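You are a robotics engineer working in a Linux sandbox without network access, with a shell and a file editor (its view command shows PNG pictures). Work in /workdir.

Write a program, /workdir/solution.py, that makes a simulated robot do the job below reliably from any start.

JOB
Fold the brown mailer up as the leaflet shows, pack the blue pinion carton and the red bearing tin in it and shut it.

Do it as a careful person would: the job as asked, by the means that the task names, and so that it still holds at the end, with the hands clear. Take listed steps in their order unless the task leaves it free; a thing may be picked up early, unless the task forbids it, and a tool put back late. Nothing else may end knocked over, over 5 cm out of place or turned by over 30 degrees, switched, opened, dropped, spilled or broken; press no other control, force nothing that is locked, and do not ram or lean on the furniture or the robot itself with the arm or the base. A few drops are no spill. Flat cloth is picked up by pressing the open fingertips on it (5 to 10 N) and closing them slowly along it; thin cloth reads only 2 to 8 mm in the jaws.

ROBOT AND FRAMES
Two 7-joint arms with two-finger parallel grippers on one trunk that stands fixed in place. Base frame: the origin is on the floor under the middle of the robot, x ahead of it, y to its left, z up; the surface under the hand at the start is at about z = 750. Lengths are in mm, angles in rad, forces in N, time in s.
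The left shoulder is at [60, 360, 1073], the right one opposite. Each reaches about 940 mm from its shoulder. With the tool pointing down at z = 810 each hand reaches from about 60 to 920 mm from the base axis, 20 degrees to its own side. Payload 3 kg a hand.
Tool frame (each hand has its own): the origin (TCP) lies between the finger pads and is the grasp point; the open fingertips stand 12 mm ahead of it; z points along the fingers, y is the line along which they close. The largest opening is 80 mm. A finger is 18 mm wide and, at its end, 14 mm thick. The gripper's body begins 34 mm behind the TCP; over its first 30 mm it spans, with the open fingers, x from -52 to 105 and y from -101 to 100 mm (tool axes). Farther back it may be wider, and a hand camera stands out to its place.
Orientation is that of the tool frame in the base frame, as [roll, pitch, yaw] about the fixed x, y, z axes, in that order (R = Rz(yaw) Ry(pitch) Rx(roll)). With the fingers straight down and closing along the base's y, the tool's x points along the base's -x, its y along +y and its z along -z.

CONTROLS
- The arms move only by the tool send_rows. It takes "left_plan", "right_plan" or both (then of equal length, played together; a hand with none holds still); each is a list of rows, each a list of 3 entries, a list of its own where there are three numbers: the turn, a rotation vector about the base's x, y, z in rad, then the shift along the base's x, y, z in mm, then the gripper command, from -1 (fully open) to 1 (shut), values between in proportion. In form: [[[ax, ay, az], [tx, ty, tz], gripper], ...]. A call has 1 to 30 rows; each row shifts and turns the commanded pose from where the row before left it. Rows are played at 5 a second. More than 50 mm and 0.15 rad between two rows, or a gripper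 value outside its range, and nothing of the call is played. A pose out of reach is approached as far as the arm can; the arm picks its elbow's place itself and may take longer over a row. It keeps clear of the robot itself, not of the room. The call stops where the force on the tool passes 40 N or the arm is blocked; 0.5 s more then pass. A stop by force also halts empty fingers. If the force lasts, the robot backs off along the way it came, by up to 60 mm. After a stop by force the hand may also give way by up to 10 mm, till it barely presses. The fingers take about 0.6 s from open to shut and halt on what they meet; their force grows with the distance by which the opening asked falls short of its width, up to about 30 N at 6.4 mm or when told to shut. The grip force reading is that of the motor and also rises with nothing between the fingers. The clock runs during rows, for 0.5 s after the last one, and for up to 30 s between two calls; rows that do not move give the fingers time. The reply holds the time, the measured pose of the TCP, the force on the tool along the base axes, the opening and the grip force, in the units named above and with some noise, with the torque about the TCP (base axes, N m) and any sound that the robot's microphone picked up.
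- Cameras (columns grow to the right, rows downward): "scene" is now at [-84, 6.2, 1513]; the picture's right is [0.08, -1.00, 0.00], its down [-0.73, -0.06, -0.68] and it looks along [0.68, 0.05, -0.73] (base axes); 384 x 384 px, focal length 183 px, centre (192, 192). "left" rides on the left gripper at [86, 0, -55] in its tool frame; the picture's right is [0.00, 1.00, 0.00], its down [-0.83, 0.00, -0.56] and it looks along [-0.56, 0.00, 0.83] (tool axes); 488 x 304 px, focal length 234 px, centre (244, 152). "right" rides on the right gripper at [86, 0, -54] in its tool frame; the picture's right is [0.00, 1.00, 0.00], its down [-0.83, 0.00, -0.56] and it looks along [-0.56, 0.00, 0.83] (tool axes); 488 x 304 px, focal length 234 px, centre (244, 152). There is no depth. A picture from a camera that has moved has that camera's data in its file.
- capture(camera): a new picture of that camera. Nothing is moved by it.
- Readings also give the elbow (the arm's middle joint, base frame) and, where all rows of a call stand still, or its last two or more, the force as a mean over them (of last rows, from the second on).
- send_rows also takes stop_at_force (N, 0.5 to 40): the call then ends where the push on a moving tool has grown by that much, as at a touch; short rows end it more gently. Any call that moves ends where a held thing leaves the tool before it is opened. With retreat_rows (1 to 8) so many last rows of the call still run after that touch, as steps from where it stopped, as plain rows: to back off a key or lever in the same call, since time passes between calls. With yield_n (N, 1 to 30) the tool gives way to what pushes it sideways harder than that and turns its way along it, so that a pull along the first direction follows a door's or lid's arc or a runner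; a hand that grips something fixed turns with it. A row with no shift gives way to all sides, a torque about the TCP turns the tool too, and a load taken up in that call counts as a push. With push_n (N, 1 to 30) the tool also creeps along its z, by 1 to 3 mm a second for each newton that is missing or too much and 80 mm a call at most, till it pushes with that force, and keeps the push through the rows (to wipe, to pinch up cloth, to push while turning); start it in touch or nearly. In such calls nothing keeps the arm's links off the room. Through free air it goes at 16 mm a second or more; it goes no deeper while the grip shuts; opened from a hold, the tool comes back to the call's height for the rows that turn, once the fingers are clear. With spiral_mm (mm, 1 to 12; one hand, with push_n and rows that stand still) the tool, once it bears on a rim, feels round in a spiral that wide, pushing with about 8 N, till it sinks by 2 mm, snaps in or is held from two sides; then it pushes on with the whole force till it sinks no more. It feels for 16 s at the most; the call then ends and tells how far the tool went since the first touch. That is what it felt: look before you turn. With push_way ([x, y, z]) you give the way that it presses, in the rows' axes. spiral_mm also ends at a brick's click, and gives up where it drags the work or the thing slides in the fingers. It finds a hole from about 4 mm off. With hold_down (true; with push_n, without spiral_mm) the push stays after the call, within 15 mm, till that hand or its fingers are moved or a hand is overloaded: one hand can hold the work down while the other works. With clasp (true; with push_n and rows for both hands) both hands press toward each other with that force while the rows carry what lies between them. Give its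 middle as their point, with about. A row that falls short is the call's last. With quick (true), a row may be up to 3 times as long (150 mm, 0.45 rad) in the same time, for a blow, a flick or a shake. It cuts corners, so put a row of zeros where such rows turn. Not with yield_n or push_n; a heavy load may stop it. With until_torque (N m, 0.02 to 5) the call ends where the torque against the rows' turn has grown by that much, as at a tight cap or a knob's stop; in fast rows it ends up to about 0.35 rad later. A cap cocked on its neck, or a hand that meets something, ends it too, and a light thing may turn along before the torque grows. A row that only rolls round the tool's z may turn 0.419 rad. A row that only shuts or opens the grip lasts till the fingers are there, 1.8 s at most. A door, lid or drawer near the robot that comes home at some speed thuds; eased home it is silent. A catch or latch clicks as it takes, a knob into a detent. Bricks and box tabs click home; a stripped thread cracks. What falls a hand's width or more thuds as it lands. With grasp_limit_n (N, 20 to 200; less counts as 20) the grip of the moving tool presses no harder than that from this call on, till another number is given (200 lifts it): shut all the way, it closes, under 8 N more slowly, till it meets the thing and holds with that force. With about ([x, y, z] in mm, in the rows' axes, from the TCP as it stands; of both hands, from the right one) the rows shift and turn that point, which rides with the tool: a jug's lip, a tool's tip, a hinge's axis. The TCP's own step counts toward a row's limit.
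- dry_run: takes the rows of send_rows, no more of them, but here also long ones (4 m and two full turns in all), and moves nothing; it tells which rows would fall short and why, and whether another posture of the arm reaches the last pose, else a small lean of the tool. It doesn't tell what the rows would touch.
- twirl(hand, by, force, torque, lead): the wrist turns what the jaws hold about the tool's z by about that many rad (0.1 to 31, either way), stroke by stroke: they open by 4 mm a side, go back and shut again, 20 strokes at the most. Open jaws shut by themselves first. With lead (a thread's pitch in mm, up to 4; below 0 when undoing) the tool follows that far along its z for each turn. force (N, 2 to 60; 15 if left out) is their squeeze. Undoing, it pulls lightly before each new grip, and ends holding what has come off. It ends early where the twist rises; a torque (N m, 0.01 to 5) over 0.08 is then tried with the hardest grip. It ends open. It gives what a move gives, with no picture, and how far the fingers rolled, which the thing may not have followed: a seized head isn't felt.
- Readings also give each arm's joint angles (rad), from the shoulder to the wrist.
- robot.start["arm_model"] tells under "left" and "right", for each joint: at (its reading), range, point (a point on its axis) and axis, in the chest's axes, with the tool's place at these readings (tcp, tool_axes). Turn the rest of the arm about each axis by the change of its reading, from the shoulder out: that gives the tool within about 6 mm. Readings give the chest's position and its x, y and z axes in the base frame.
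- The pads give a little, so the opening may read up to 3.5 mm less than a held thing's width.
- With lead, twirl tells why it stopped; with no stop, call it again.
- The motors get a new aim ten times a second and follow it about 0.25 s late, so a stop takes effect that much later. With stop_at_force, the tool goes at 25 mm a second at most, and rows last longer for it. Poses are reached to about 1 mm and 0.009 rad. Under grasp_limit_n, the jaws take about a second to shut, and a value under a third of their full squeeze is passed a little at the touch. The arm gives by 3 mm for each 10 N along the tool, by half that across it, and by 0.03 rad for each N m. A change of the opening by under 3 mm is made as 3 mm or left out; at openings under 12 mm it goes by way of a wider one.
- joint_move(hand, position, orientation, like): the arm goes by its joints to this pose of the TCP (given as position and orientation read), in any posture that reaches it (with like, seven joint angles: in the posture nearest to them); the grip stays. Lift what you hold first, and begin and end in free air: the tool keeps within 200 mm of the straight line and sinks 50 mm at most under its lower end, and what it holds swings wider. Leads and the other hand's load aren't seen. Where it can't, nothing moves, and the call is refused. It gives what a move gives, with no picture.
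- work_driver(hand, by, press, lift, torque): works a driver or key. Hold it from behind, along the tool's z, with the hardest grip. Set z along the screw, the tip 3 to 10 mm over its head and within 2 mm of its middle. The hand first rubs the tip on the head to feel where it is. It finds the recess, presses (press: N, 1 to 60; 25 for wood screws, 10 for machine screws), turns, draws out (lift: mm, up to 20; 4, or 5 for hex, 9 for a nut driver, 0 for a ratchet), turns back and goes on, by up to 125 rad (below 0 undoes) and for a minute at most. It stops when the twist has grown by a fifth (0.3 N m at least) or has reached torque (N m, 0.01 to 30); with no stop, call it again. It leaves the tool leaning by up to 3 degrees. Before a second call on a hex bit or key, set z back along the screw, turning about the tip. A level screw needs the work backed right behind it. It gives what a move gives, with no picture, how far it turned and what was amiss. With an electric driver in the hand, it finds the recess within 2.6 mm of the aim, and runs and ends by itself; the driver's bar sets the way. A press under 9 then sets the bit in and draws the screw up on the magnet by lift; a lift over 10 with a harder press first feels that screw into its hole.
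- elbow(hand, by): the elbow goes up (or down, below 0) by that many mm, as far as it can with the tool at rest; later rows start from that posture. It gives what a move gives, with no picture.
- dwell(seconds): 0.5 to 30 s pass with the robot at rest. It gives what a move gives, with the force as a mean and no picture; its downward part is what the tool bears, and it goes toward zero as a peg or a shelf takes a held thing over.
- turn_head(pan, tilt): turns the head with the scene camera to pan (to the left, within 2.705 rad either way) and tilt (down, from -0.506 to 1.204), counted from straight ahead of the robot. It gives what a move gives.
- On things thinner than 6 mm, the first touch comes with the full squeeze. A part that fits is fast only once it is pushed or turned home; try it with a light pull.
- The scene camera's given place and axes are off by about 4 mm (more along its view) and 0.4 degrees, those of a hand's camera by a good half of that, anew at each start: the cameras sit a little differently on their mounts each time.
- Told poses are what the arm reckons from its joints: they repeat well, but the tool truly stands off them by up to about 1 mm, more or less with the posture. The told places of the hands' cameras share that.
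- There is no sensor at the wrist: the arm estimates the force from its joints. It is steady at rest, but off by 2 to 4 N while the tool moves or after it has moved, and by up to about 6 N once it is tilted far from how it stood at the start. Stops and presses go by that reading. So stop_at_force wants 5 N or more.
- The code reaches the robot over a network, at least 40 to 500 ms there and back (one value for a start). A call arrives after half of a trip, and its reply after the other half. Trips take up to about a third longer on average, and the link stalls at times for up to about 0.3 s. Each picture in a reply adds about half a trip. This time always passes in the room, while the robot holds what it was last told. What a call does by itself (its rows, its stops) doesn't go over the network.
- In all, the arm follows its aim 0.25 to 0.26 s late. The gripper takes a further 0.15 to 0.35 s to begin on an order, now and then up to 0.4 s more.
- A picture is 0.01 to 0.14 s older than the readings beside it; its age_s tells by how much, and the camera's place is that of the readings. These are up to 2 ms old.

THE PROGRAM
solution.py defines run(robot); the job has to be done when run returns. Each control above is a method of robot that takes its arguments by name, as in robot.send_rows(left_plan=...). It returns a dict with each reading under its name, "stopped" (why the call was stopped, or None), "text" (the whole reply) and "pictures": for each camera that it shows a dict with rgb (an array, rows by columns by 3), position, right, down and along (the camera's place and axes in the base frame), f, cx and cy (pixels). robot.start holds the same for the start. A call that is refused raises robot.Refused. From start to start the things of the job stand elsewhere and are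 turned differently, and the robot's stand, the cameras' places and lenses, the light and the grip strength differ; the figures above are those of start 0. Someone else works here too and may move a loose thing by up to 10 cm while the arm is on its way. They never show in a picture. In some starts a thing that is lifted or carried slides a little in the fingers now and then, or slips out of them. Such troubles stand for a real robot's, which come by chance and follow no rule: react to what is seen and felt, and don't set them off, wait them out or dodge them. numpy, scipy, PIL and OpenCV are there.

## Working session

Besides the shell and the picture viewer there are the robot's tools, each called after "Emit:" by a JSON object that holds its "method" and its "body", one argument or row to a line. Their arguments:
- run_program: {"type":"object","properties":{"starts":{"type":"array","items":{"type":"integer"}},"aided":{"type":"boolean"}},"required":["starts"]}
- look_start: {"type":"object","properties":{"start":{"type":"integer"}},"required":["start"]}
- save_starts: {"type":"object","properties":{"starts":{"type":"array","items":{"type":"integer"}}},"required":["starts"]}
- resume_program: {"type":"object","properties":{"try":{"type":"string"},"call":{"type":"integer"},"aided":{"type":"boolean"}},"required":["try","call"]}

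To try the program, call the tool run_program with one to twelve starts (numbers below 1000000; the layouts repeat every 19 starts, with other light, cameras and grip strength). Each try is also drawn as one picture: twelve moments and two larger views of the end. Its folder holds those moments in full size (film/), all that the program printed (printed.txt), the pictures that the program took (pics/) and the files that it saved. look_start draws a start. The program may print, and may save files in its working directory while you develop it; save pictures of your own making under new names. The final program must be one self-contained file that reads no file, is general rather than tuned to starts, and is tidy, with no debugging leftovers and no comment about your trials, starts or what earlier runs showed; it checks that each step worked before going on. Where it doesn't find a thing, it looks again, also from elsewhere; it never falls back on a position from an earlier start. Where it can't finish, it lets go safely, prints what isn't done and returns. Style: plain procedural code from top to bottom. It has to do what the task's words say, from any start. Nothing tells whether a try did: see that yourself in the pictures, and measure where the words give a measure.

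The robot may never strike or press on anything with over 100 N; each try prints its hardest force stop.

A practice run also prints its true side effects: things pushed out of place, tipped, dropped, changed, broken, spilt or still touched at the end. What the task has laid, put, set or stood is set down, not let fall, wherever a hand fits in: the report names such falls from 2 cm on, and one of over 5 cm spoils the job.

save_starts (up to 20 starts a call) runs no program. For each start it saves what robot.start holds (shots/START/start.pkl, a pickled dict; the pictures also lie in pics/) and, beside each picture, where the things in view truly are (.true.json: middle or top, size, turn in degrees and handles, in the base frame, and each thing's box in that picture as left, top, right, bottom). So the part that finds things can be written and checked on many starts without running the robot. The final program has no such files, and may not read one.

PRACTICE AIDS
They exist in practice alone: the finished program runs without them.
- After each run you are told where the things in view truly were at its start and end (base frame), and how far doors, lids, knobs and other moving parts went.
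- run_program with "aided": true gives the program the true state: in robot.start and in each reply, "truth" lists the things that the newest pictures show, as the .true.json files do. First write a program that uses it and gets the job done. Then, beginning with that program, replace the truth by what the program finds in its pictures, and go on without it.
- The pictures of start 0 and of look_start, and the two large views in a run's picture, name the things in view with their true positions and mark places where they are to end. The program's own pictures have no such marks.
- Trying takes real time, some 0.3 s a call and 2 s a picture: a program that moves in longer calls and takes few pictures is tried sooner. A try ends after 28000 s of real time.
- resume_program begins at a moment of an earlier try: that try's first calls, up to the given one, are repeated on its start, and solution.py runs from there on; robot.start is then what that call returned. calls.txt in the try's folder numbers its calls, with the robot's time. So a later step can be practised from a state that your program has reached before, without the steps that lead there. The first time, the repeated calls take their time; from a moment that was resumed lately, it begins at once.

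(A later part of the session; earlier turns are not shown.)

```bash
cd /workdir; cat src/b_move.py
```

```text
# ---------------------------------------------------------------- moving
# A pose is (TCP, tool axes, opening of the fingers).

def call(name, **arguments):
    reply = getattr(now.robot, name)(**arguments)
    now.reading.update(reply)
    return reply


def measured(side):
    angles = now.reading[HAND[side] + "_orientation"]
    return vec(*now.reading[HAND[side] + "_position"]), Rotation.from_euler("xyz", angles).as_matrix()


def aimed(side):
    p, R, gap = now.aim[side]
    return (*to_mailer(p + now.trim[side], R), gap)


def force(side):
    return frame(now.mailer)[0].T @ now.reading[HAND[side] + "_force"]


def opening(side):
    return now.reading[HAND[side] + "_finger_gap"]


def put(part, point, R, gap):
    """The pose that has a part of the hand (in tool axes) at a point."""
    return point - R @ vec(*part), R, gap


def shifted(pose, shift):
    return pose[0] + shift, pose[1], pose[2]


def opened(pose, gap):
    return pose[0], pose[1], gap


def backed(pose, distance):
    return shifted(pose, -distance * pose[1][:, 2])


def rows_between(start, end, step, twist):
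    spin = Rotation.from_matrix(end[1] @ start[1].T).as_rotvec(degrees=True)
    count = int(max(np.linalg.norm(end[0] - start[0]) / step, np.linalg.norm(spin) / twist)) + 1
    return [(start[0] + share * (end[0] - start[0]), turn(spin, share) @ start[1], end[2])
            for share in between(0, 1, count)]


def take_up(side):
    """After a stop both hands aim at where they are; let the other one press again if it was holding."""
    for each in HAND:
        now.aim[each] = (*measured(each), now.aim[each][2])
    if -side in now.holding:
        rows = rows_between(now.aim[-side], now.holding[-side], 2, 8)[:30]
        now.aim[-side] = (*measured(-side), rows[-1][2]) if send(-side, rows)["stopped"] else rows[-1]


def send(side, rows):
    plan = [[Rotation.from_matrix(R @ R0.T).as_rotvec().tolist(), (p - p0).tolist(), float(1 - gap / 40)]
            for (p0, R0, _), (p, R, gap) in zip([now.aim[side]] + rows, rows)]
    reply = call("send_rows", **{HAND[side] + "_plan": plan})
    now.aim[side] = rows[-1]
    return reply


def spare_elbow(rows):
    """Keep the left elbow off the wall beside the table: draw it in, and give the rows that it can safely follow."""
    if now.reading["left_elbow"][1] > ELBOW_OUT - 15:
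        call("elbow", hand="left", by=25)
    start = joints = joints_now(1)
    for count, (p, R, _) in enumerate(rows):
        joints = solve_arm(1, joints, p, R)
        if joints is None or arm(1, joints)[2][3, 1] > ELBOW_OUT or np.abs(joints - start)[:3].max() > 0.6:
            return rows[:max(1, count)]
    return rows


def play(side, path, retries):
    """Send a path in the base frame, and go on with it after a stop, so many times. Gives the replies' text."""
    text, stops = "", 0
    while path:
        rows = spare_elbow(path[:30]) if side > 0 else path[:30]
        reply = send(side, rows)
        text += reply["text"]
        if reply["stopped"]:
            take_up(side)
            stops += 1
            if stops > retries:
                break
            row = re.search(r"row (\d+)", reply["stopped"])
            path = path[max(0, int(row[1]) - 2) if row else 0:]
            path = rows_between(now.aim[side], path[0], 8, 8) + path[1:]
            continue
        if "out of reach" in reply["text"]:
            now.aim[side] = (*measured(side), now.aim[side][2])
            if np.linalg.norm(measured(side)[0] - rows[-1][0]) > 15:
                break
        path = path[len(rows):]
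    if path and retries > 1 and np.linalg.norm(measured(side)[0] - path[-1][0]) > 15:
        raise Stuck(f"the {HAND[side]} hand cannot get to where it has to work")
    return text


def move(side, poses, step=40, twist=8, rest=0, retries=3):
    """Go through poses in straight lines, at most step mm and twist degrees a row, then rest some rows."""
    path = [now.aim[side]]
    for p, R, gap in poses:
        p, R = to_base(p, R)
        path += rows_between(path[-1], (p - now.trim[side], R, gap), step, twist)
    return play(side, path[1:] + path[-1:] * rest, retries)


def grip(side, *gaps):
    """Open or shut the fingers by stages where the hand is."""
    move(side, [opened(aimed(side), gap) for gap in gaps], rest=4)


def lift(side, height):
    move(side, [shifted(aimed(side), height * Z)])


def trim(side):
    """Note how far the free hand rests from its aim; later moves make up for that."""
    now.trim[side] = measured(side)[0] - now.aim[side][0]


def arm(side, joints):
    """The arm at these joint angles: TCP, tool axes, and a point and the direction of each joint's axis."""
    model = now.robot.start["arm_model"][HAND[side]]
    R, t, points, directions = np.eye(3), vec(*now.robot.start["chest position"]), [], []
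    for point, axis, angle in zip(np.array(model["point"]), unit(np.array(model["axis"])), joints - model["at"]):
        points.append(R @ point + t)
        directions.append(R @ axis)
        spin = turn(axis, np.degrees(angle))
        R, t = R @ spin, t + R @ (point - spin @ point)
    return R @ model["tcp"] + t, R @ np.array(model["tool_axes"]).T, np.array(points), np.array(directions)


def joints_now(side):
    return vec(*now.reading[HAND[side] + "_joint angles"])


def joint_range(side):
    return np.array(now.robot.start["arm_model"][HAND[side]]["range"]).T


def solve_arm(side, joints, p, R):
    """Joint angles near these that reach a pose, or None."""
    for _ in range(20):
        tcp, tool, points, directions = arm(side, joints)
        miss = np.r_[(p - tcp) / 300, cv2.Rodrigues(R @ tool.T)[0][:, 0]]
        if np.abs(miss).max() < 3e-3:
            return joints
        J = np.vstack([np.cross(directions, tcp - points).T / 300, directions.T])
        step = J.T @ np.linalg.solve(J @ J.T + 1e-4 * np.eye(6), miss)
        joints = np.clip(joints + step / max(1, np.abs(step).max() / 0.4), *joint_range(side))
    return None


def arm_balls(side, joints):
    """Balls (x, y, z, radius) that enclose the forearm, the wrist and the back of the hand."""
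    tcp, tool, points, directions = arm(side, joints)
    wrist, back = points[4], directions[4] * np.sign((points[3] - points[4]) @ directions[4])
    return np.array([(*(wrist + 43 * directions[5] + k * back), 85) for k in (0, 60, 120)]
                    + [(*(wrist + 260 * back), 60), (*points[3], 65), (*wrist, 80)]
                    + [(*(tcp - k * tool[:, 2]), 45) for k in (135, 175, 215)])


def strain(side, joints, other):
    """How bad a posture is: near its limits, near the other arm or over its side, or with the elbow far out."""
    low, high = joint_range(side)
    own = arm_balls(side, joints)
    room = (np.linalg.norm(own[:, None, :3] - other[:, :3], axis=2) - own[:, 3:] - other[:, 3]).min()
    elbow, wrist, width = side * own[4, 1], side * own[5, 1], (side * own[:, 1] + own[:, 3]).max()
    return (60 * (np.maximum(0, 0.35 - np.minimum(joints - low, high - joints)) ** 2).sum()
            + max(0, 90 - room) ** 2 / 300 + max(0, width - (ELBOW_OUT + 35 if side > 0 else 585)) ** 2 / 80
            - wrist / 40 - elbow / 300)


def postures(side, path):
    """Joint angles for the start of a path in the base frame, the best first, given how the arm will follow it."""
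    other, before = arm_balls(-side, joints_now(-side)), joints_now(side)
    midway = (measured(side)[0] + path[0][0]) / 2
    seeds = [vec(0.7 - twist, 0.6, twist, 2.4, *wrist, roll) for twist in (-0.5, 0, 0.5, 1, 1.5)
             for wrist in ((0, 0.7), (1.6, 0.4), (-1.6, 0.4), (-0.5, -0.3)) for roll in (-2.6, -0.8, 1)]
    choices = {}
    for seed in [before] + seeds:
        first = joints = solve_arm(side, seed, *path[0][:2])
        if first is None or any(np.abs(first - known).max() < 0.25 for known in choices):
            continue
        detour = np.linalg.norm(arm(side, (first + before) / 2)[0] - midway)
        worst = max(strain(side, first, other), strain(side, (first + before) / 2, other))
        effort = 0.5 * np.abs(first - before).max() + (detour / 60) ** 4
        for p, R, _ in path[1:]:
            last, joints = joints, solve_arm(side, joints, p, R)
            if joints is None:
                worst += 100
                break
            worst, effort = max(worst, strain(side, joints, other)), effort + 0.5 * ((joints - last) ** 2).sum()
        choices[tuple(first.tolist())] = worst + effort
    return np.array(sorted(choices, key=choices.get))


def room_for_hand(poses, gap):
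    """The least room between the mailer and a hand in these poses of the base frame."""
    card = []
    for part, (R, t) in zip(MAILER.values(), placed(MAILER, now.mailer)):
        rim = part.rims[::2, 0]
        card.append(np.vstack([rim, (rim + rim.mean(axis=0)) / 2]) @ R.T + t)
    low, high = (np.array([end(corners, axis=0) for corners in hand_blocks(gap)])[:, None] for end in (np.min, np.max))
    points = np.vstack([(np.vstack(card) - p) @ R for p, R in poses])
    return np.linalg.norm(points - np.clip(points, low, high), axis=2).min()


def swing(side, goal, p, R):
    """Take the arm by its joints to a posture, passing over the mailer if need be. False if the robot can't."""
    here, turned = measured(side)
    like, rises = goal, (0, 0)
    for level in TABLE + vec(0, 150, 190, 230, 270):
        tried = max(0, level - here[2]), max(0, level - p[2])
        ends = solve_arm(side, joints_now(side), here + tried[0] * Z, turned), solve_arm(side, goal, p + tried[1] * Z, R)
        if ends[0] is not None and ends[1] is not None:
            like, rises = ends[1], tried
            if room_for_hand([arm(side, joints)[:2] for joints in between(*ends, 10)[:-1]], opening(side)) > 22:
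                break
    if rises[0]:
        lift(side, rises[0])
    gate = p + rises[1] * Z
    try:
        reply = call("joint_move", hand=HAND[side], position=gate.tolist(), like=like.tolist(),
                     orientation=Rotation.from_matrix(R).as_euler("xyz").tolist())
    except now.robot.Refused:
        return False
    now.trim[side] = np.zeros(3)
    now.aim[side] = gate, R, now.aim[side][2]
    if reply["stopped"]:
        take_up(side)
    return not reply["stopped"]


def travel(side, pose, *ahead):
    """Go through free air to a pose, in a posture that suits the poses ahead."""
    p, R = to_base(*pose[:2])
    path = [(p, R, 0)]
    for later in ahead:
        path += rows_between(path[-1], (*to_base(*later[:2]), 0), 60, 15)
    for _ in range(2):
        if any(swing(side, goal, p, R) for goal in postures(side, path)[:4]):
            break
        move(side, [shifted(aimed(side), vec(30, 30 * side, 60))])
    else:
        raise Stuck(f"the {HAND[side]} arm finds no way to where it has to work")
    if now.aim[side][2] != pose[2] or now.aim[side][0][2] > p[2]:
        move(side, [opened(aimed(side), pose[2]), pose])


def park(side):
    """Take a hand up and aside, its camera on the work."""
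    travel(side, (*to_mailer(vec(470, 290 * side, TABLE + 270), leaning(side * V, 0, side * V)), 80))


def wait(seconds):
    call("dwell", seconds=seconds)
```

```bash
cd /workdir; cat src/c_see.py
```

```text
# ---------------------------------------------------------------- seeing

def camera_of(pic, mount):
    """Axes (right, down, along) and place of a picture's camera, corrected by how it sits on its mount."""
    return pic.axes @ turn(mount[3:6], 1), pic.place + pic.axes @ mount[:3]


def project(pic, points, mount=None):
    R, place = camera_of(pic, now.mount[pic.camera] if mount is None else mount)
    seen = (points - place) @ R
    return seen[..., :2] / np.maximum(seen[..., 2:], 5) * pic.f + pic.centre


def sample(image, pixels):
    """Values of an image at pixels, given as an array of rows by columns by 2."""
    return cv2.remap(image, np.float32(pixels), None, cv2.INTER_LINEAR)


def in_view(pic, pixels):
    return sample(pic.clear, pixels[None])[0] > 0.99


def cover(pic, blocks, mount=None):
    """Mask of the pixels that convex blocks cover."""
    mask = np.zeros(pic.rgb.shape[:2], np.uint8)
    for corners in blocks:
        if ((corners - pic.place) @ pic.axes[:, 2]).min() > 5:
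            pixels = np.clip(project(pic, corners, mount), -5000, 5000)
            cv2.fillConvexPoly(mask, cv2.convexHull(np.int32(pixels * 16)), 1, shift=4)
    return mask


def chroma(rgb):
    """Warmth (red against blue) and greenness of each pixel, whatever its brightness."""
    r, g, b = np.moveaxis(np.log(cv2.GaussianBlur(np.float32(rgb), (0, 0), 0.8) + 4), 2, 0)
    return np.dstack([r - b, 2 * g - r - b])


def develop(camera, shot):
    """A picture with its camera's data, the pixels clear of the hands and maps of the three colours."""
    pic = SimpleNamespace(camera=camera, rgb=np.asarray(shot["rgb"]), place=vec(*shot["position"]), f=shot["f"],
                          axes=np.array([shot["right"], shot["down"], shot["along"]], float).T,
                          centre=vec(shot["cx"], shot["cy"]) - 0.5)
    hands = []
    for side, hand in HAND.items():
        p, R = measured(side)
        hands += [corners @ R.T + p for corners in hand_blocks(now.reading[hand + "_finger_gap"])]
    hidden = cv2.dilate(cover(pic, hands), np.ones((3, 3) if camera == "scene" else (15, 15), np.uint8))
    pic.clear = np.float32(np.pad(1 - hidden[3:-3, 3:-3], 3))
    tint = chroma(pic.rgb)
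    warm, green = np.moveaxis(tint - table_tint(pic, tint), 2, 0)
    pic.light = np.log(cv2.GaussianBlur(np.float32(pic.rgb).mean(axis=2), (0, 0), 0.7) + 6)
    pic.colour = {"brown": np.clip(warm / 0.5, 0, 1) * np.clip(3 - np.abs(green - 0.15 * warm) / 0.2, 0, 1),
                  "blue": np.clip(-warm / 0.7, 0, 1),
                  "red": np.clip(-green / 0.8, 0, 1) * np.clip(warm / 0.5, 0, 1)}
    return pic


def table_tint(pic, tint):
    """The colour cast of a camera: the commonest cool tint on the table, around the mailer once that is known."""
    x, y = (now.mailer["x"] + 140, now.mailer["y"]) if now.mailer else (600, 0)
    spots = block(x + np.arange(-200, 170, 6), y + np.arange(-280, 280, 6), (TABLE,))
    pixels = project(pic, spots)
    tints = sample(tint, pixels[None])[0][in_view(pic, pixels)]
    if len(tints) > 1500 or pic.camera not in now.grey:
        tints = tints if len(tints) > 100 else tint.reshape(-1, 2)
        cool = tints[np.abs(tints[:, 0] - np.percentile(tints[:, 0], 20)) < 0.15]
        now.grey[pic.camera] = np.median(cool, axis=0)
    return np.float32(now.grey[pic.camera])


def first_hit(shape, poses, place, rays):
    """For each ray from place: how far along it the thing begins, and with which part (-1: none)."""
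    nearest, which = np.full(len(rays), np.inf), np.full(len(rays), -1)
    for index, (part, (R, t)) in enumerate(zip(shape.values(), poses)):
        normals = part.planes[:, :3] @ R.T
        speed = rays @ normals.T + 1e-12
        reach = (part.planes[:, 3] - normals @ (place - t)) / speed
        enter = np.where(speed < 0, reach, 0).max(axis=1)
        hit = (enter < np.where(speed > 0, reach, np.inf).min(axis=1)) & (enter < nearest)
        nearest[hit], which[hit] = enter[hit], index
    return nearest, which


def outline(shape, state, pic, mount=None):
    """The points of a thing that make an edge as seen from a picture's camera.

    Gives for each its part, its place on that part and in the base frame, the way out of the part
    across the view, the last two also in the picture, and whether the background lies beyond it
    (free) rather than another part.
    """
    mount = now.mount[pic.camera] if mount is None else mount
    place = camera_of(pic, mount)[1]
    poses = placed(shape, state)
    parts = np.concatenate([np.full(len(part.rims), i) for i, part in enumerate(shape.values())])
    own = np.vstack([part.rims[:, 0] for part in shape.values()])
    rims = np.vstack([part.rims @ R.T + np.outer((1, 0, 0, 0), t) for part, (R, t) in zip(shape.values(), poses)])
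    grazed = (((rims[:, :1] - place) * rims[:, 2:]).sum(axis=2)).prod(axis=1) < 0
    parts, own, (points, along, normal, face) = parts[grazed], own[grazed], np.moveaxis(rims[grazed], 1, 0)
    rays = points - place
    out = unit(np.cross(rays, along))
    out *= np.sign((out * (normal + face)).sum(axis=1))[:, None]
    aside = out * np.linalg.norm(rays, axis=1, keepdims=True) / pic.f
    depth = first_hit(shape, poses, place, rays - 0.3 * aside)[0]
    beyond, other = first_hit(shape, poses, place, rays + 1.5 * aside)
    free = (other < 0) & (first_hit(shape, poses, place, rays + 4 * aside)[1] < 0)
    flush = np.abs((np.array([R[:, 2] for R, _ in poses])[other] * face).sum(axis=1)) > 0.9
    keep = (depth > 0.985) & (free | (other >= 0) & (beyond > 0.985) & ~(flush & (beyond < 1.03)))
    pixels = project(pic, points[keep], mount)
    return SimpleNamespace(parts=parts[keep], own=own[keep], points=points[keep], out=out[keep], free=free[keep],
                           pixels=pixels, across=unit(project(pic, (points + out)[keep], mount) - pixels))


def edge_offsets(pic, colour, line, reach):
    """How far out of each outline point, in pixels, the picture has its edge, and how clear that is (0 to 1)."""
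    steps = np.arange(-reach - 2, reach + 2.1, 0.5)
    pixels = line.pixels[:, None] + steps[:, None] * line.across[:, None]
    tone, light, clear = (sample(image, pixels) for image in (pic.colour[colour], pic.light, pic.clear))
    strength = np.where(line.free[:, None], (tone[:, :-6] - tone[:, 6:]) / 0.5,
                        np.abs(light[:, 1:-5] - light[:, 5:-1]) / 0.4) * (np.minimum(clear[:, :-6], clear[:, 6:]) > 0.99)
    left, middle, right = strength[:, :-2], strength[:, 1:-1], strength[:, 2:]
    steps = steps[4:-4]
    peaks = np.minimum(middle, 1) * (middle >= left) * (middle > right) * np.exp(-0.7 * (steps / reach) ** 2)
    best = np.arange(len(peaks)), peaks.argmax(axis=1)
    bend = np.maximum(2 * middle[best] - left[best] - right[best], 1e-3)
    offsets = steps[best[1]] + np.clip(0.25 * (right[best] - left[best]) / bend, -0.25, 0.25)
    return offsets, np.clip((np.minimum(middle[best], 1) - 0.2) / 0.8, 0, 1) * (peaks[best] > 0)


def agreement(shape, colour, state, pics):
    """The share of a thing's outline against the background that the pictures bear out, and its length."""
    found = []
    for pic in pics:
        line = outline(shape, state, pic)
        offsets, clarity = edge_offsets(pic, colour, line, 3)
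        found += list(((np.abs(offsets) < 2) & (clarity > 0.15))[line.free & in_view(pic, line.pixels)])
    return sum(found) / max(len(found), 20), len(found)


def refine(shape, colour, state, pics, spread, calibrate=False, reaches=(14, 10, 7, 5, 3, 3, 2)):
    """Least squares fit of a thing's edges to the pictures.

    spread tells for each entry of state how far it may be off. With calibrate, the place, turn
    and edge bias of each camera are fitted too. Gives the new state.
    """
    names = list(spread)
    cameras = sorted({pic.camera for pic in pics}) if calibrate else []
    scale = np.r_[list(spread.values()), [2.5, 2.5, 2.5, 0.25, 0.25, 0.25, 0.5] * len(cameras)]
    change = np.zeros(len(scale))

    def unpack(change):
        moved = {**state, **{name: state[name] + d for name, d in zip(names, change)}}
        return moved, {**now.mount, **dict(zip(cameras, change[len(names):].reshape(-1, 7)))}

    def shifts(change, lines):
        moved, mounts = unpack(change)
        R, t = map(np.array, zip(*placed(shape, moved)))
        result = []
        for pic, line in zip(pics, lines):
            points = np.einsum("nij,nj->ni", R[line.parts], line.own) + t[line.parts]
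            pixels = project(pic, points, mounts[pic.camera])
            result.append(((pixels - line.pixels) * line.across).sum(axis=1) + mounts[pic.camera][6] * line.free)
        return np.concatenate(result)

    for reach in reaches:
        moved, mounts = unpack(change)
        lines = [outline(shape, moved, pic, mounts[pic.camera]) for pic in pics]
        offsets, clarity = np.hstack([edge_offsets(pic, colour, line, reach) for pic, line in zip(pics, lines)])
        trust = clarity * np.where(np.concatenate([line.free for line in lines]), 1, 0.15 * (reach <= 5))
        base = shifts(change, lines)
        slopes = np.array([(shifts(change + 0.1 * d, lines) - base) / 0.1 for d in np.eye(len(scale))]).T
        step = np.zeros(len(scale))
        for _ in range(5):
            weight = trust / (1 + ((offsets - base - slopes @ step) / (0.3 * reach)) ** 2) / (0.5 + 0.4 * reach) ** 2
            step = np.linalg.solve(slopes.T * weight @ slopes + np.diag(scale ** -2.0),
                                   slopes.T * weight @ (offsets - base) - change / scale ** 2)
        change = change + step
    moved, now.mount = unpack(change)
    return moved


def search(shape, colour, state, pics, distance, swing):
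    """The best fit of a thing anywhere within a distance and a swing of state."""
    origin = frame(state)[1]
    shifts = np.arange(-distance, distance + 1, 8)
    grid = block(shifts, shifts, (0,))
    yaws = np.arange(-swing, swing + 1, 5)
    scores = np.zeros((len(yaws), len(grid)))
    for pic in pics:
        line = outline(shape, state, pic)
        chosen = np.flatnonzero(line.free)[::1 + line.free.sum() // 80]
        for row, yaw in zip(scores, yaws):
            inside, outside = (project(pic, (line.points + by * line.out - origin)[chosen] @ turn(Z, yaw).T
                                       + origin + grid[:, None]) for by in (-8, 8))
            row += ((sample(pic.colour[colour], inside) - sample(pic.colour[colour], outside))
                    * sample(pic.clear, inside) * sample(pic.clear, outside)).sum(axis=1)
    fits = []
    for _ in range(3):
        turned, spot = np.unravel_index(scores.argmax(), scores.shape)
        scores[:, np.linalg.norm(grid - grid[spot], axis=1) < 30] = -np.inf
        guess = {**state, "x": state["x"] + grid[spot, 0], "y": state["y"] + grid[spot, 1],
                 "yaw": state["yaw"] + yaws[turned]}
        fits.append(refine(shape, colour, guess, pics, {"x": 10, "y": 10, "yaw": 6 if swing else 0.01}))
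    return max(fits, key=lambda fit: sum(np.prod(agreement(shape, colour, fit, [pic])) for pic in pics))


def silhouette(shape, state, pic):
    return cover(pic, [part.corners @ R.T + t for part, (R, t) in zip(shape.values(), placed(shape, state))])


def fold_score(state, pics):
    """How well the mailer in this state fills the brown of the pictures and nothing else."""
    return sum(float((silhouette(MAILER, state, pic) * pic.clear * (pic.colour["brown"] - 0.45)).sum()) for pic in pics)


def stands_out(shape, colour, state, pic):
    """By how much a thing's place in a picture has more of its colour than the band round it (0 to 1)."""
    inside = silhouette(shape, state, pic)
    width = 2 * int(0.15 * np.sqrt(inside.sum())) + 5
    band = cv2.dilate(inside, np.ones((width, width), np.uint8)) - inside
    inner, outer = ((mask * pic.clear * pic.colour[colour]).sum() / max((mask * pic.clear).sum(), 150)
                    for mask in (inside, band))
    return inner - outer


def pictures(*cameras):
    return [develop(camera, call("capture", camera=camera)["pictures"][camera]) for camera in cameras]


def expect(folds, spread=8):
    """Note the angles that a step should have left, and how far off they may be."""
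    now.mailer.update(folds)
    now.spread.update(dict.fromkeys(folds, spread))


def fit_mailer(state, pics, unsure):
    """Fit place and folds; unsure gives the range of angles to try for folds that may not have come off."""
    if unsure:
        state = refine(MAILER, "brown", state, pics, {"x": 3, "y": 3, "yaw": 2}, reaches=(7, 4))
    for name, (low, high) in list(unsure.items()) * min(len(unsure), 2):
        tries = [{**state, name: angle} for angle in range(low, high + 1, 4)]
        state = max(tries, key=lambda s: fold_score(s, pics) - abs(s[name] - now.mailer[name]))
    return refine(MAILER, "brown", state, pics, {"x": 5, "y": 5, "yaw": 3, **now.spread, **dict.fromkeys(unsure, 6)})


def look(*sides, unsure={}):
    """Fit the mailer to new pictures from these hands. Gives how far it is from where it was thought to be."""
    cameras = [HAND[side] for side in sides]
    pics = pictures(*cameras)
    state = fit_mailer(now.mailer, pics, unsure)
    for more in (["scene"], list(HAND.values()), None):
        share, length = agreement(MAILER, "brown", state, pics)
        if share > 0.7 and length > 25:
            break
        if more is None:
            raise Stuck("the mailer cannot be made out in the pictures")
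        pics += pictures(*more)
        state = fit_mailer(search(MAILER, "brown", now.mailer, pics, 130, 45), pics, unsure)
    moved = np.linalg.norm(frame(state)[1] - frame(now.mailer)[1]) + abs(state["yaw"] - now.mailer["yaw"])
    now.mailer = state
    now.spread = {name: min(spread, 3) for name, spread in {**now.spread, **dict.fromkeys(unsure, 3)}.items()}
    return moved


def glance(side, panel):
    """How far a panel of the held mailer has come off the table, from a close picture."""
    pics = pictures(HAND[side])
    fits = [refine(MAILER, "brown", {**now.mailer, panel: angle}, pics, {"x": 1.5, "y": 1.5, "yaw": 0.4, panel: 5},
                   reaches=(10, 7, 5, 3)) for angle in range(0, 49, 8)]
    expect({panel: max(fits, key=lambda fit: fold_score(fit, pics))[panel]}, 3)
    return now.mailer[panel]
```

```bash
cd /workdir; sed -n 1,430p src/d_steps.py
```

```text
# ---------------------------------------------------------------- finding the things

ITEMS = {1: ("blue pinion carton", CARTON, "blue", 0, 48), -1: ("red bearing tin", TIN, "red", 10, 50)}


def over_side(side, u=20, v=160, z=200):
    """A pose from which a hand's camera has the mailer in view from that hand's side."""
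    return vec(u, side * v, z), leaning(side * V, 0, side * V), 80


def find_item(side, pics, around, distance):
    """The state of the item that this hand is to pack, or None."""
    _, shape, colour, height, _ = ITEMS[side]
    state = search(shape, colour, {"z": height, **around, "yaw": 0}, pics, distance, 90 if shape is CARTON else 0)
    seen = any(stands_out(shape, colour, state, pic) > 0.35 and agreement(shape, colour, state, [pic])[0] > 0.6
               for pic in pics)
    return state if seen else None


def survey():
    """Find the blank, learn from it how the hands' cameras sit, and find the two items."""
    pics = [develop(camera, shot) for camera, shot in now.robot.start["pictures"].items()]
    flat = {**dict.fromkeys(MAILER, 0), "x": 480, "y": 0, "yaw": 0}
    now.mailer = search(MAILER, "brown", flat, pics, 240, 90)
    seen_first = agreement(MAILER, "brown", now.mailer, pics)[0] > 0.6
    now.first_x = now.mailer["x"] if seen_first else None
    for attempt in range(4):
        if attempt or not seen_first:
            for side in HAND:
                park(side)
            now.mailer = search(MAILER, "brown", flat, pictures("scene", *HAND.values()), 240, 90)
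        park(-1)
        pics = []
        for side in HAND:
            for pose in ((vec(-60, 40 * side, 270), UPRIGHT, 80), over_side(side, 80, 140, 240),
                         over_side(side, 10, 120, 150)):
                travel(side, pose)
                wait(0.5)
                pics += pictures(HAND[side])
            park(side)
        now.mailer = refine(MAILER, "brown", now.mailer, pics, {"x": 10, "y": 10, "yaw": 5}, calibrate=True)
        if min(agreement(MAILER, "brown", now.mailer, [pic])[0] for pic in pics) > 0.8:
            break
    else:
        raise Stuck("the flat mailer was not found")


# ---------------------------------------------------------------- holding the mailer

def below_tcp(R, gap):
    """How far the lowest corner of the fingertips is below the TCP."""
    return -(block((-8.8, 8.8), (-gap / 2 - 14, gap / 2 + 14), (12,)) @ R[2]).min()


def approach(side, pose, *ahead):
    """Travel to a pose by the mailer; again if the other hand's camera shows that it has been moved meanwhile."""
    for _ in range(4):
        travel(side, pose, *ahead)
        if look(-side) < 8:
            return
    raise Stuck("the mailer does not stay where it is")


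def hold_floor(side, u, v, R, gap, slant):
    """Press the floor panel to the table with both fingertips. False if the mailer isn't there any more."""
    touch = vec(u, v, 3 + below_tcp(R, gap)), R, gap
    travel(side, shifted(touch, 110 * Z), touch)
    move(side, [shifted(touch, 25 * Z)])
    if look(-side) > 5:
        lift(side, 100)
        return False
    move(side, [shifted(touch, 3 * Z)], rest=2)
    trim(side)
    move(side, [shifted(touch, -1.5 * Z)], step=0.7)
    move(side, [shifted(touch, slant * U - 8 * Z)], step=2)
    now.holding[side] = now.aim[side]
    return True


def on_front(side):
    return vec(-54.2, 55 * side, 54), turn(V, -3) @ leaning(side * V, 35, side * V), 60


def take_front(side, *ahead):
    """Take the front wall between the fingers, from above and from this hand's side, and stand it up."""
    pose = on_front(side)
    away = 54 * cos(min(now.mailer["front"], 87)) / sin(min(now.mailer["front"], 87)) * 0.6
    approach(side, shifted(pose, vec(-away, 15 * side, 90)), pose, *ahead)
    move(side, [shifted(pose, -away * U)], step=25)
    move(side, [opened(shifted(pose, -share * away * U), gap)
                for share, gap in zip((1, 0.75, 0.5, 0.25, 0), (45, 30, 20, 10, 0))], rest=4)
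    expect({"front": 87}, 2)


def hold_front(side):
    if side in now.holding:
        return
    take_front(side)
    move(side, [shifted(aimed(side), -4 * Z)], step=2)
    now.holding[side] = now.aim[side]


def let_front(side):
    rise = 4 if now.holding.pop(side, None) else 0
    move(side, [shifted(aimed(side), rise * Z)])
    grip(side, 40)
    move(side, [shifted(aimed(side), vec(0, 30 * side, 90))])
    if now.mailer["left outer wall"] < 80:
        expect({"front": 75}, 4)


def release(side, height=100):
    """Lift a hand that presses."""
    now.holding.pop(side, None)
    move(side, [shifted(aimed(side), 12 * Z)], step=4)
    lift(side, height)


def slide(side, goal):
    """Pull the mailer by its front wall to a place on the table, square to the robot."""
    def course(hold):
        start, path = vec(now.mailer["x"], now.mailer["y"], now.mailer["yaw"]), []
        for x, y, yaw in between(start, vec(*goal, 0), 6):
            M, origin = frame({"x": x, "y": y, "yaw": yaw})
            path.append((*to_mailer(M @ hold[0] + origin, M @ hold[1]), 0))
        return path

    park(-side)
    look(-side)
    take_front(side, *course(on_front(side))[1::2])
    for _ in range(3):
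        look(-side)
        if np.abs(vec(now.mailer["x"], now.mailer["y"], now.mailer["yaw"]) - (*goal, 0)).max() < 3:
            break
        move(side, course(aimed(side)), step=8, twist=2, rest=2)
        now.mailer.update(x=goal[0], y=goal[1], yaw=0)
    let_front(side)


def work_place():
    """Where the blank is within easy reach of both hands and clear of the items."""
    pics = pictures("scene", *HAND.values())
    now.items = {side: find_item(side, pics, {"x": 600, "y": 210 * side}, 200) for side in HAND}
    spots = [vec(item["x"], item["y"]) if item else vec(700, 240 * side) for side, item in now.items.items()]
    ideal = vec(np.clip(now.first_x or now.mailer["x"], 468, 500), (spots[0][1] + spots[1][1] - 67) / 2)

    def cost(place):
        room = min(np.linalg.norm(np.maximum(np.abs(spot - place - (middle, 0)) - half, 0)) - radius
                   for spot, radius in zip(spots, (45, 27)) for middle, half in ((-30, (85, 215)), (-30, (35, 245)),
                                                                                 (160, (110, 128))))
        return np.linalg.norm((place - ideal) * (1, 0.7)) - 3 * min(room, 10)

    return min(block(ideal[0] + np.arange(-10, 21, 5), np.arange(-90, 51, 5), (0,))[:, :2], key=cost)


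# ---------------------------------------------------------------- folding the walls

def nail(hinge, out, s, z, lean=0):
    """Fingers nearly shut, with their tips' inner corner at s out from a hinge and at height z."""
    return put((-8.8, 0, 12), hinge + s * out + z * Z, leaning(out, lean, out), 12)


def on_face(radius, angle):
    """Distance from its hinge and height of a point on the underside of a raised panel."""
    return radius * cos(angle) + 1.5 * sin(angle), 1.5 + radius * sin(angle) - 1.5 * cos(angle)


def pry(side, panel, length, finger, lean=0, top=55):
    """Raise a flat panel by pressing a fingertip against its cut edge and swinging that up.

    finger(s, z, lean) is the pose with the fingertip at s out from the hinge and at height z.
    """
    pose = finger(0, 0, 0)
    out = finger(1, 0, 0)[0] - pose[0]
    table = below_tcp(*pose[1:]) - pose[0][2]
    move(side, [finger(length + 5, table + 30, 0), finger(length + 5, table + 3.5, 0)], rest=1)
    trim(side)
    if now.mailer[panel] > 16:
        return
    idle = force(side) @ out
    move(side, [finger(length + 5, table - 1.5, 0)], step=1, retries=0)
    table += np.clip(to_mailer(measured(side)[0])[0][2] - finger(length + 5, table, 0)[0][2], -1.2, 1.2)
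    for _ in range(6):
        ready = finger(length + 5, table + 1.1, 0)
        move(side, [ready], step=2)
        for _ in range(3):
            miss = to_mailer(measured(side)[0])[0] - ready[0]
            if abs(miss[2]) < 0.35 and np.linalg.norm(miss) < 1.2:
                break
            trim(side)
            move(side, [ready], step=3, rest=1)
        trim(side)
        bite = length - 2.5
        move(side, [finger(length + 0.5, table + 1.1, 0), finger(bite, table + 0.5, 0)], step=2.5)
        for _ in range(2):
            push = force(side) @ out - idle
            if push < 4.5:
                bite -= min(3, (6 - push) / 2)
                move(side, [finger(bite, table + 0.5, 0)], step=2.5)
        move(side, [finger(bite, table - 2.5, 0)], step=1, retries=0)
        move(side, [finger((bite - a / 16) * cos(a), table + (bite - a / 16) * sin(a), lean * a / top)
                    for a in (0, 2, 6, 11, 17, 24, 31, 39, 47, top)], step=10, retries=1)
        move(side, [finger(length * 0.71, length * 0.71 + 2, lean), finger(length * 0.87 + 4, length / 2 + 4, lean / 2),
                    finger(length + 6, length / 2, 0)], step=12, rest=1)
        raised = glance(side, panel)
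        move(side, [finger(length + 5, table + 5, 0)], step=15)
        if raised > 16:
            return
    raise Stuck(f"the {panel} would not come up off the table")


def fold_front():
    """Raise the front wall and bend it over so that it stays up. The hand that is nearer does it."""
    side = -1 if now.mailer["yaw"] > 0 else 1
    hinge = vec(-51.5, 30 * side, 0)
    push = [nail(hinge, -U, *on_face(48, a), 20) for a in np.linspace(35, 133, 8)]
    above = opened(nail(hinge, -U, 70, 110), 80)
    for _ in range(4):
        travel(side, shifted(above, 50 * side * V))
        look(side)
        if hold_floor(-side, 33, -15 * side, leaning(U, 20, U), 80, -2):
            break
    else:
        raise Stuck("the mailer does not stay where it is")
    travel(side, above, nail(hinge, -U, 65, 0), *push[::3], push[-1], push[3], above)
    look(side)
    pry(side, "front", 60.5, lambda s, z, lean: nail(hinge, -U, s, z, lean), lean=15)
    move(side, [nail(hinge, -U, 56, 8, 5), nail(hinge, -U, 50, 16, 12)] + push, step=12)
    wait(4)
    move(side, push[:2:-1] + [nail(hinge, -U, 35, 55, 20), nail(hinge, -U, 45, 130, 5)], step=20)
    park(side)
    release(-side)
    park(-side)
    expect({"front": 74})
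    look(1, -1, unsure={"front": (0, 110)})
    if now.mailer["front"] < 55:
        raise Stuck("the front wall does not stay up")


def on_flat_tuck(back, lid, tuck, gap=0):
    """The tuck between the fingers from its free edge; the angles are the panels' directions."""
    point = vec(51.5, 40, 1.5) + 61 * way(back) + 99.6 * way(lid) + 27 * way(tuck)
    return point, axes(-way(tuck), V), gap


def on_wing(back, lid, gap=0):
    """The flat left wing between the fingers; the angles are the panels' directions."""
    point = vec(51.5, 103, 1.5) + 61 * way(back) + 58 * way(lid)
    return point, axes(-cos(35) * way(lid) - sin(35) * V, V), gap


def lift_lid():
    """Fold the tuck up, and lift lid and back wall off the table by it."""
    R = leaning(U, 2.4, V)

    def pad(s, z, lean=0, v=-10):
        return put((0, 40, 12), vec(212.1 + s, v, z), R, 80)

    keys = [(0, 0, 82), (3, 15, 85), (40, 56, 85), (70, 85, 75)]
    travel(1, pad(50, 110), pad(60, 0), *[on_flat_tuck(*q) for q in keys], backed(on_wing(40, 48), 110))
    look(1)
    pry(1, "tuck", 55.4, pad)
    move(1, [pad(s, z, v=20) for s, z in [(60, 8), (52, 8), (46, 16)]
             + [on_face(44, a) for a in np.linspace(38, 102, 6)]], step=12)
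    wait(1.5)
    move(1, [pad(36, 34, v=20), on_flat_tuck(0, 0, 82, 80)], step=12)
    grip(1, 64, 48, 36, 24, 16, 12, 8, 4, 0)
    move(1, [on_flat_tuck(*q) for a, b in zip(keys, keys[1:]) for q in between(a, b, 5)], step=20)
    wait(3)
    move(1, [on_flat_tuck(*q) for q in between(keys[-1], (42, 48, 72), 6)], step=20)
    grip(1, 40)
    move(1, [opened(backed(aimed(1), 50), 80), backed(on_wing(40, 48, 80), 110)])
    expect({"back": 36, "lid": 1, "tuck": 21})
    look(1, unsure={"back": (0, 70)})
    if now.mailer["back"] < 22:
        raise Stuck("the lid did not come up with its tuck")


def fold_back():
    """Bend the back wall over by a wing of the lid, so that it stays up."""
    for _ in range(4):
        travel(1, (vec(200, 40, 190), leaning(U, 2.4, V), 80))
        look(1)
        if hold_floor(-1, -30, -35, leaning(-U, 7, -U), 64, 1):
            break
    else:
        raise Stuck("the mailer does not stay where it is")
    if now.mailer["back"] < 22:
        lift_lid()
    start = now.mailer["back"] + 3, lid_angles()[0] + 6
    travel(1, backed(on_wing(*start, 80), 110), on_wing(*start), on_wing(135, 48), backed(on_wing(78, 38), 60))
    move(1, [backed(on_wing(*start, 80), 55), on_wing(*start, 80)], step=15)
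    grip(1, 60, 40, 25, 15, 8, 0)
    move(1, [on_wing(*q) for q in between(start, (135, 48), 14)], step=10)
    wait(4)
    move(1, [on_wing(*q) for q in between((135, 48), (78, 38), 7)], step=12)
    grip(1, 60)
    move(1, [backed(aimed(1), 60)])
    release(-1)
    park(-1)
    travel(1, over_side(1))
    expect({"back": 70, "lid": -41, "tuck": 21})
    look(1, unsure={"back": (30, 100), "lid": (-70, 10)})
    if now.mailer["back"] < 52:
        raise Stuck("the back wall does not stay up")


def fold_ear(side, end):
    """Push the front (end -1) or back (end 1) ear round with shut fingers, well past square."""
    wall = "back" if end > 0 else "front"
    R = leaning(side * V, 0 if end > 0 else 15, -U)
    rest = max(now.mailer[wall], 50) if end > 0 else 87

    def push(angle, radius, z=34, yields=0):
        hinge = 51.5 + (z - 1.5) * cos(rest + yields) / sin(rest + yields)
        inward = radius * sin(angle) - 1.5 * cos(angle) + (9 if angle > 90 else -9)
        return put((0, 0, 12), vec(end * (hinge - inward), side * (94 + radius * cos(angle) + 1.5 * sin(angle)), z), R, 0)

    arc = [(10, 34), (30, 35), (50, 37), (70, 40), (90, 42), (110, 31), (125, 36), (140, 40), (153, 41.5)]
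    if end > 0:
        arc = [(*a, z, yields) for a, z, yields in zip(arc, (34, 36, 39, 41, 41, 39, 35, 31, 27),
                                                       (0, 3, 4, 4, 3, 2, 1, 0, -2))]
    path = [push(*a) for a in arc]
    u = end * (66.5 + 58 * cos(rest) / sin(rest))
    travel(side, (vec(u, 165 * side, 150), R, 0), *path[::4])
    move(side, [(vec(u, 165 * side, 48), R, 0), (vec(u, 130 * side, 48), R, 0)], step=25)
    move(side, path, step=12)
    wait(3)
    move(side, path[-2:3:-1] + [shifted(path[4], 14 * side * V), shifted(path[4], vec(0, 20 * side, 75))], step=16)
    expect({f"{HAND[side]} {wall} ear": 89})


def fold_ears(side):
    """Turn both ears of a side in, while the other hand holds the front wall."""
    ears = [f"{HAND[side]} {wall} ear" for wall in ("front", "back")]
    travel(side, over_side(side))
    hold_front(-side)
    look(side)
    for end, ear in zip((-1, 1), ears):
        if now.mailer[ear] < 65:
            fold_ear(side, end)
    expect({"back": 61, "lid": -47}, 6)
    travel(side, over_side(side))
    look(side, unsure=dict.fromkeys(ears, (0, 120)))
    if min(now.mailer[ear] for ear in ears) < 65:
        raise Stuck(f"the {HAND[side]} ears do not stay in")


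def fold_right_ears():
    fold_ears(-1)
    let_front(1)


def across(side, v, z):
    return vec(0, side * v, z)


def side_chain(side, outer, top, inner, radius):
    """A point in the inner wall at a radius from its hinge; the angles are the panels' directions."""
    return across(side, 83.2, 1.5) + sum(length * way(angle, side * V)
                                         for length, angle in ((61, outer), (6.9, top), (radius, inner)))


def crease_inner(side):
    """Raise the inner wall and bend it back flat on the outer one, so that it stays up."""
    hand, out = HAND[side], side * V
    hinge = vec(-28, 147.6 * side, 0)

    def push(angle, lean, radius=46):
        point = side_chain(side, 0, max(0, angle - 133), angle, radius) + 1.5 * way(angle - 90, out)
        return nail(-28 * U, out, abs(point[1]), point[2], lean)

    back = [push(160, 15), push(135, 20), push(110, 20), push(85, 20), nail(hinge, out, 32, 60, 20), nail(hinge, out, 37, 140)]
    travel(side, over_side(side, -28, 215, 110), nail(hinge, out, 68, 0), push(38, 20), push(133, 20), push(179, 3), *back)
    look(side)
    pry(side, hand + " inner wall", 63.5, lambda s, z, lean: nail(hinge, out, s, z, lean), lean=10, top=62)
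    move(side, [nail(hinge, out, 61.4, 6, 5), nail(hinge, out, 55.4, 13, 12)]
         + [push(a, 20, 48) for a in np.linspace(38, 133, 8)], step=12)
    move(side, [push(145, 20), push(157, 16), push(168, 10), push(179, 3)], step=8)
    wait(3)
    move(side, back, step=20, rest=1)
    expect({hand + " wall top": 12, hand + " inner wall": 87})
    look(side, unsure={hand + " inner wall": (0, 130)})
    if now.mailer[hand + " inner wall"] < 50:
        raise Stuck(f"the {hand} inner wall does not stay up")


def raise_side(side):
    """Stand the outer wall up by the inner one, while the other hand holds the front wall."""
    hand = HAND[side]

    def held(outer, inner, gap=0):
        return side_chain(side, outer, outer + (inner - outer) / 4, inner, 45), axes(-way(inner, side * V), -U), gap

    hold_front(-side)
    if now.mailer[hand + " outer wall"] > 35:
        return
    if now.mailer[hand + " inner wall"] < 50:
        crease_inner(side)
    travel(side, backed(held(0, 88, 80), 90), held(0, 88), held(92, 106), backed(held(58, 100), 60))
    move(side, [held(0, 88, 80)], step=25)
    grip(side, 60, 40, 25, 15, 8, 0)
    move(side, [held(*q) for q in between((0, 88), (92, 106), 14)], step=10)
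    wait(4)
    move(side, [held(*q) for q in between((92, 106), (58, 100), 6)], step=12)
    grip(side, 60)
    move(side, [backed(aimed(side), 60)])
    expect({hand + " outer wall": 50, hand + " wall top": 10, hand + " inner wall": 32})
    travel(side, over_side(side))
    look(side, unsure={hand + " outer wall": (0, 90)})
    if now.mailer[hand + " outer wall"] < 35:
        raise Stuck(f"the {hand} outer wall does not stay up")


def hold_ears(side):
    """Press on the top edges of this side's ears, which stands the front and back walls upright."""
    front, back = now.mailer["front"], now.mailer["back"]
    R = leaning(side * V, 14, side * V)

    def contact(wall):
        return 51.5 + 63.2 * cos(wall + 22.3), 1.5 + 63.2 * sin(wall + 22.3)

    def astride(wall, depth, tilt=0):
        reach, z = contact(wall)
        spin = turn(V, np.degrees(np.arctan2(tilt, 2 * reach)))
        return put((0, 0, 12), across(side, 80.5, z + tilt / 2 - depth), spin @ R, 2 * reach - 14)

    def on_back(wall, depth):
```

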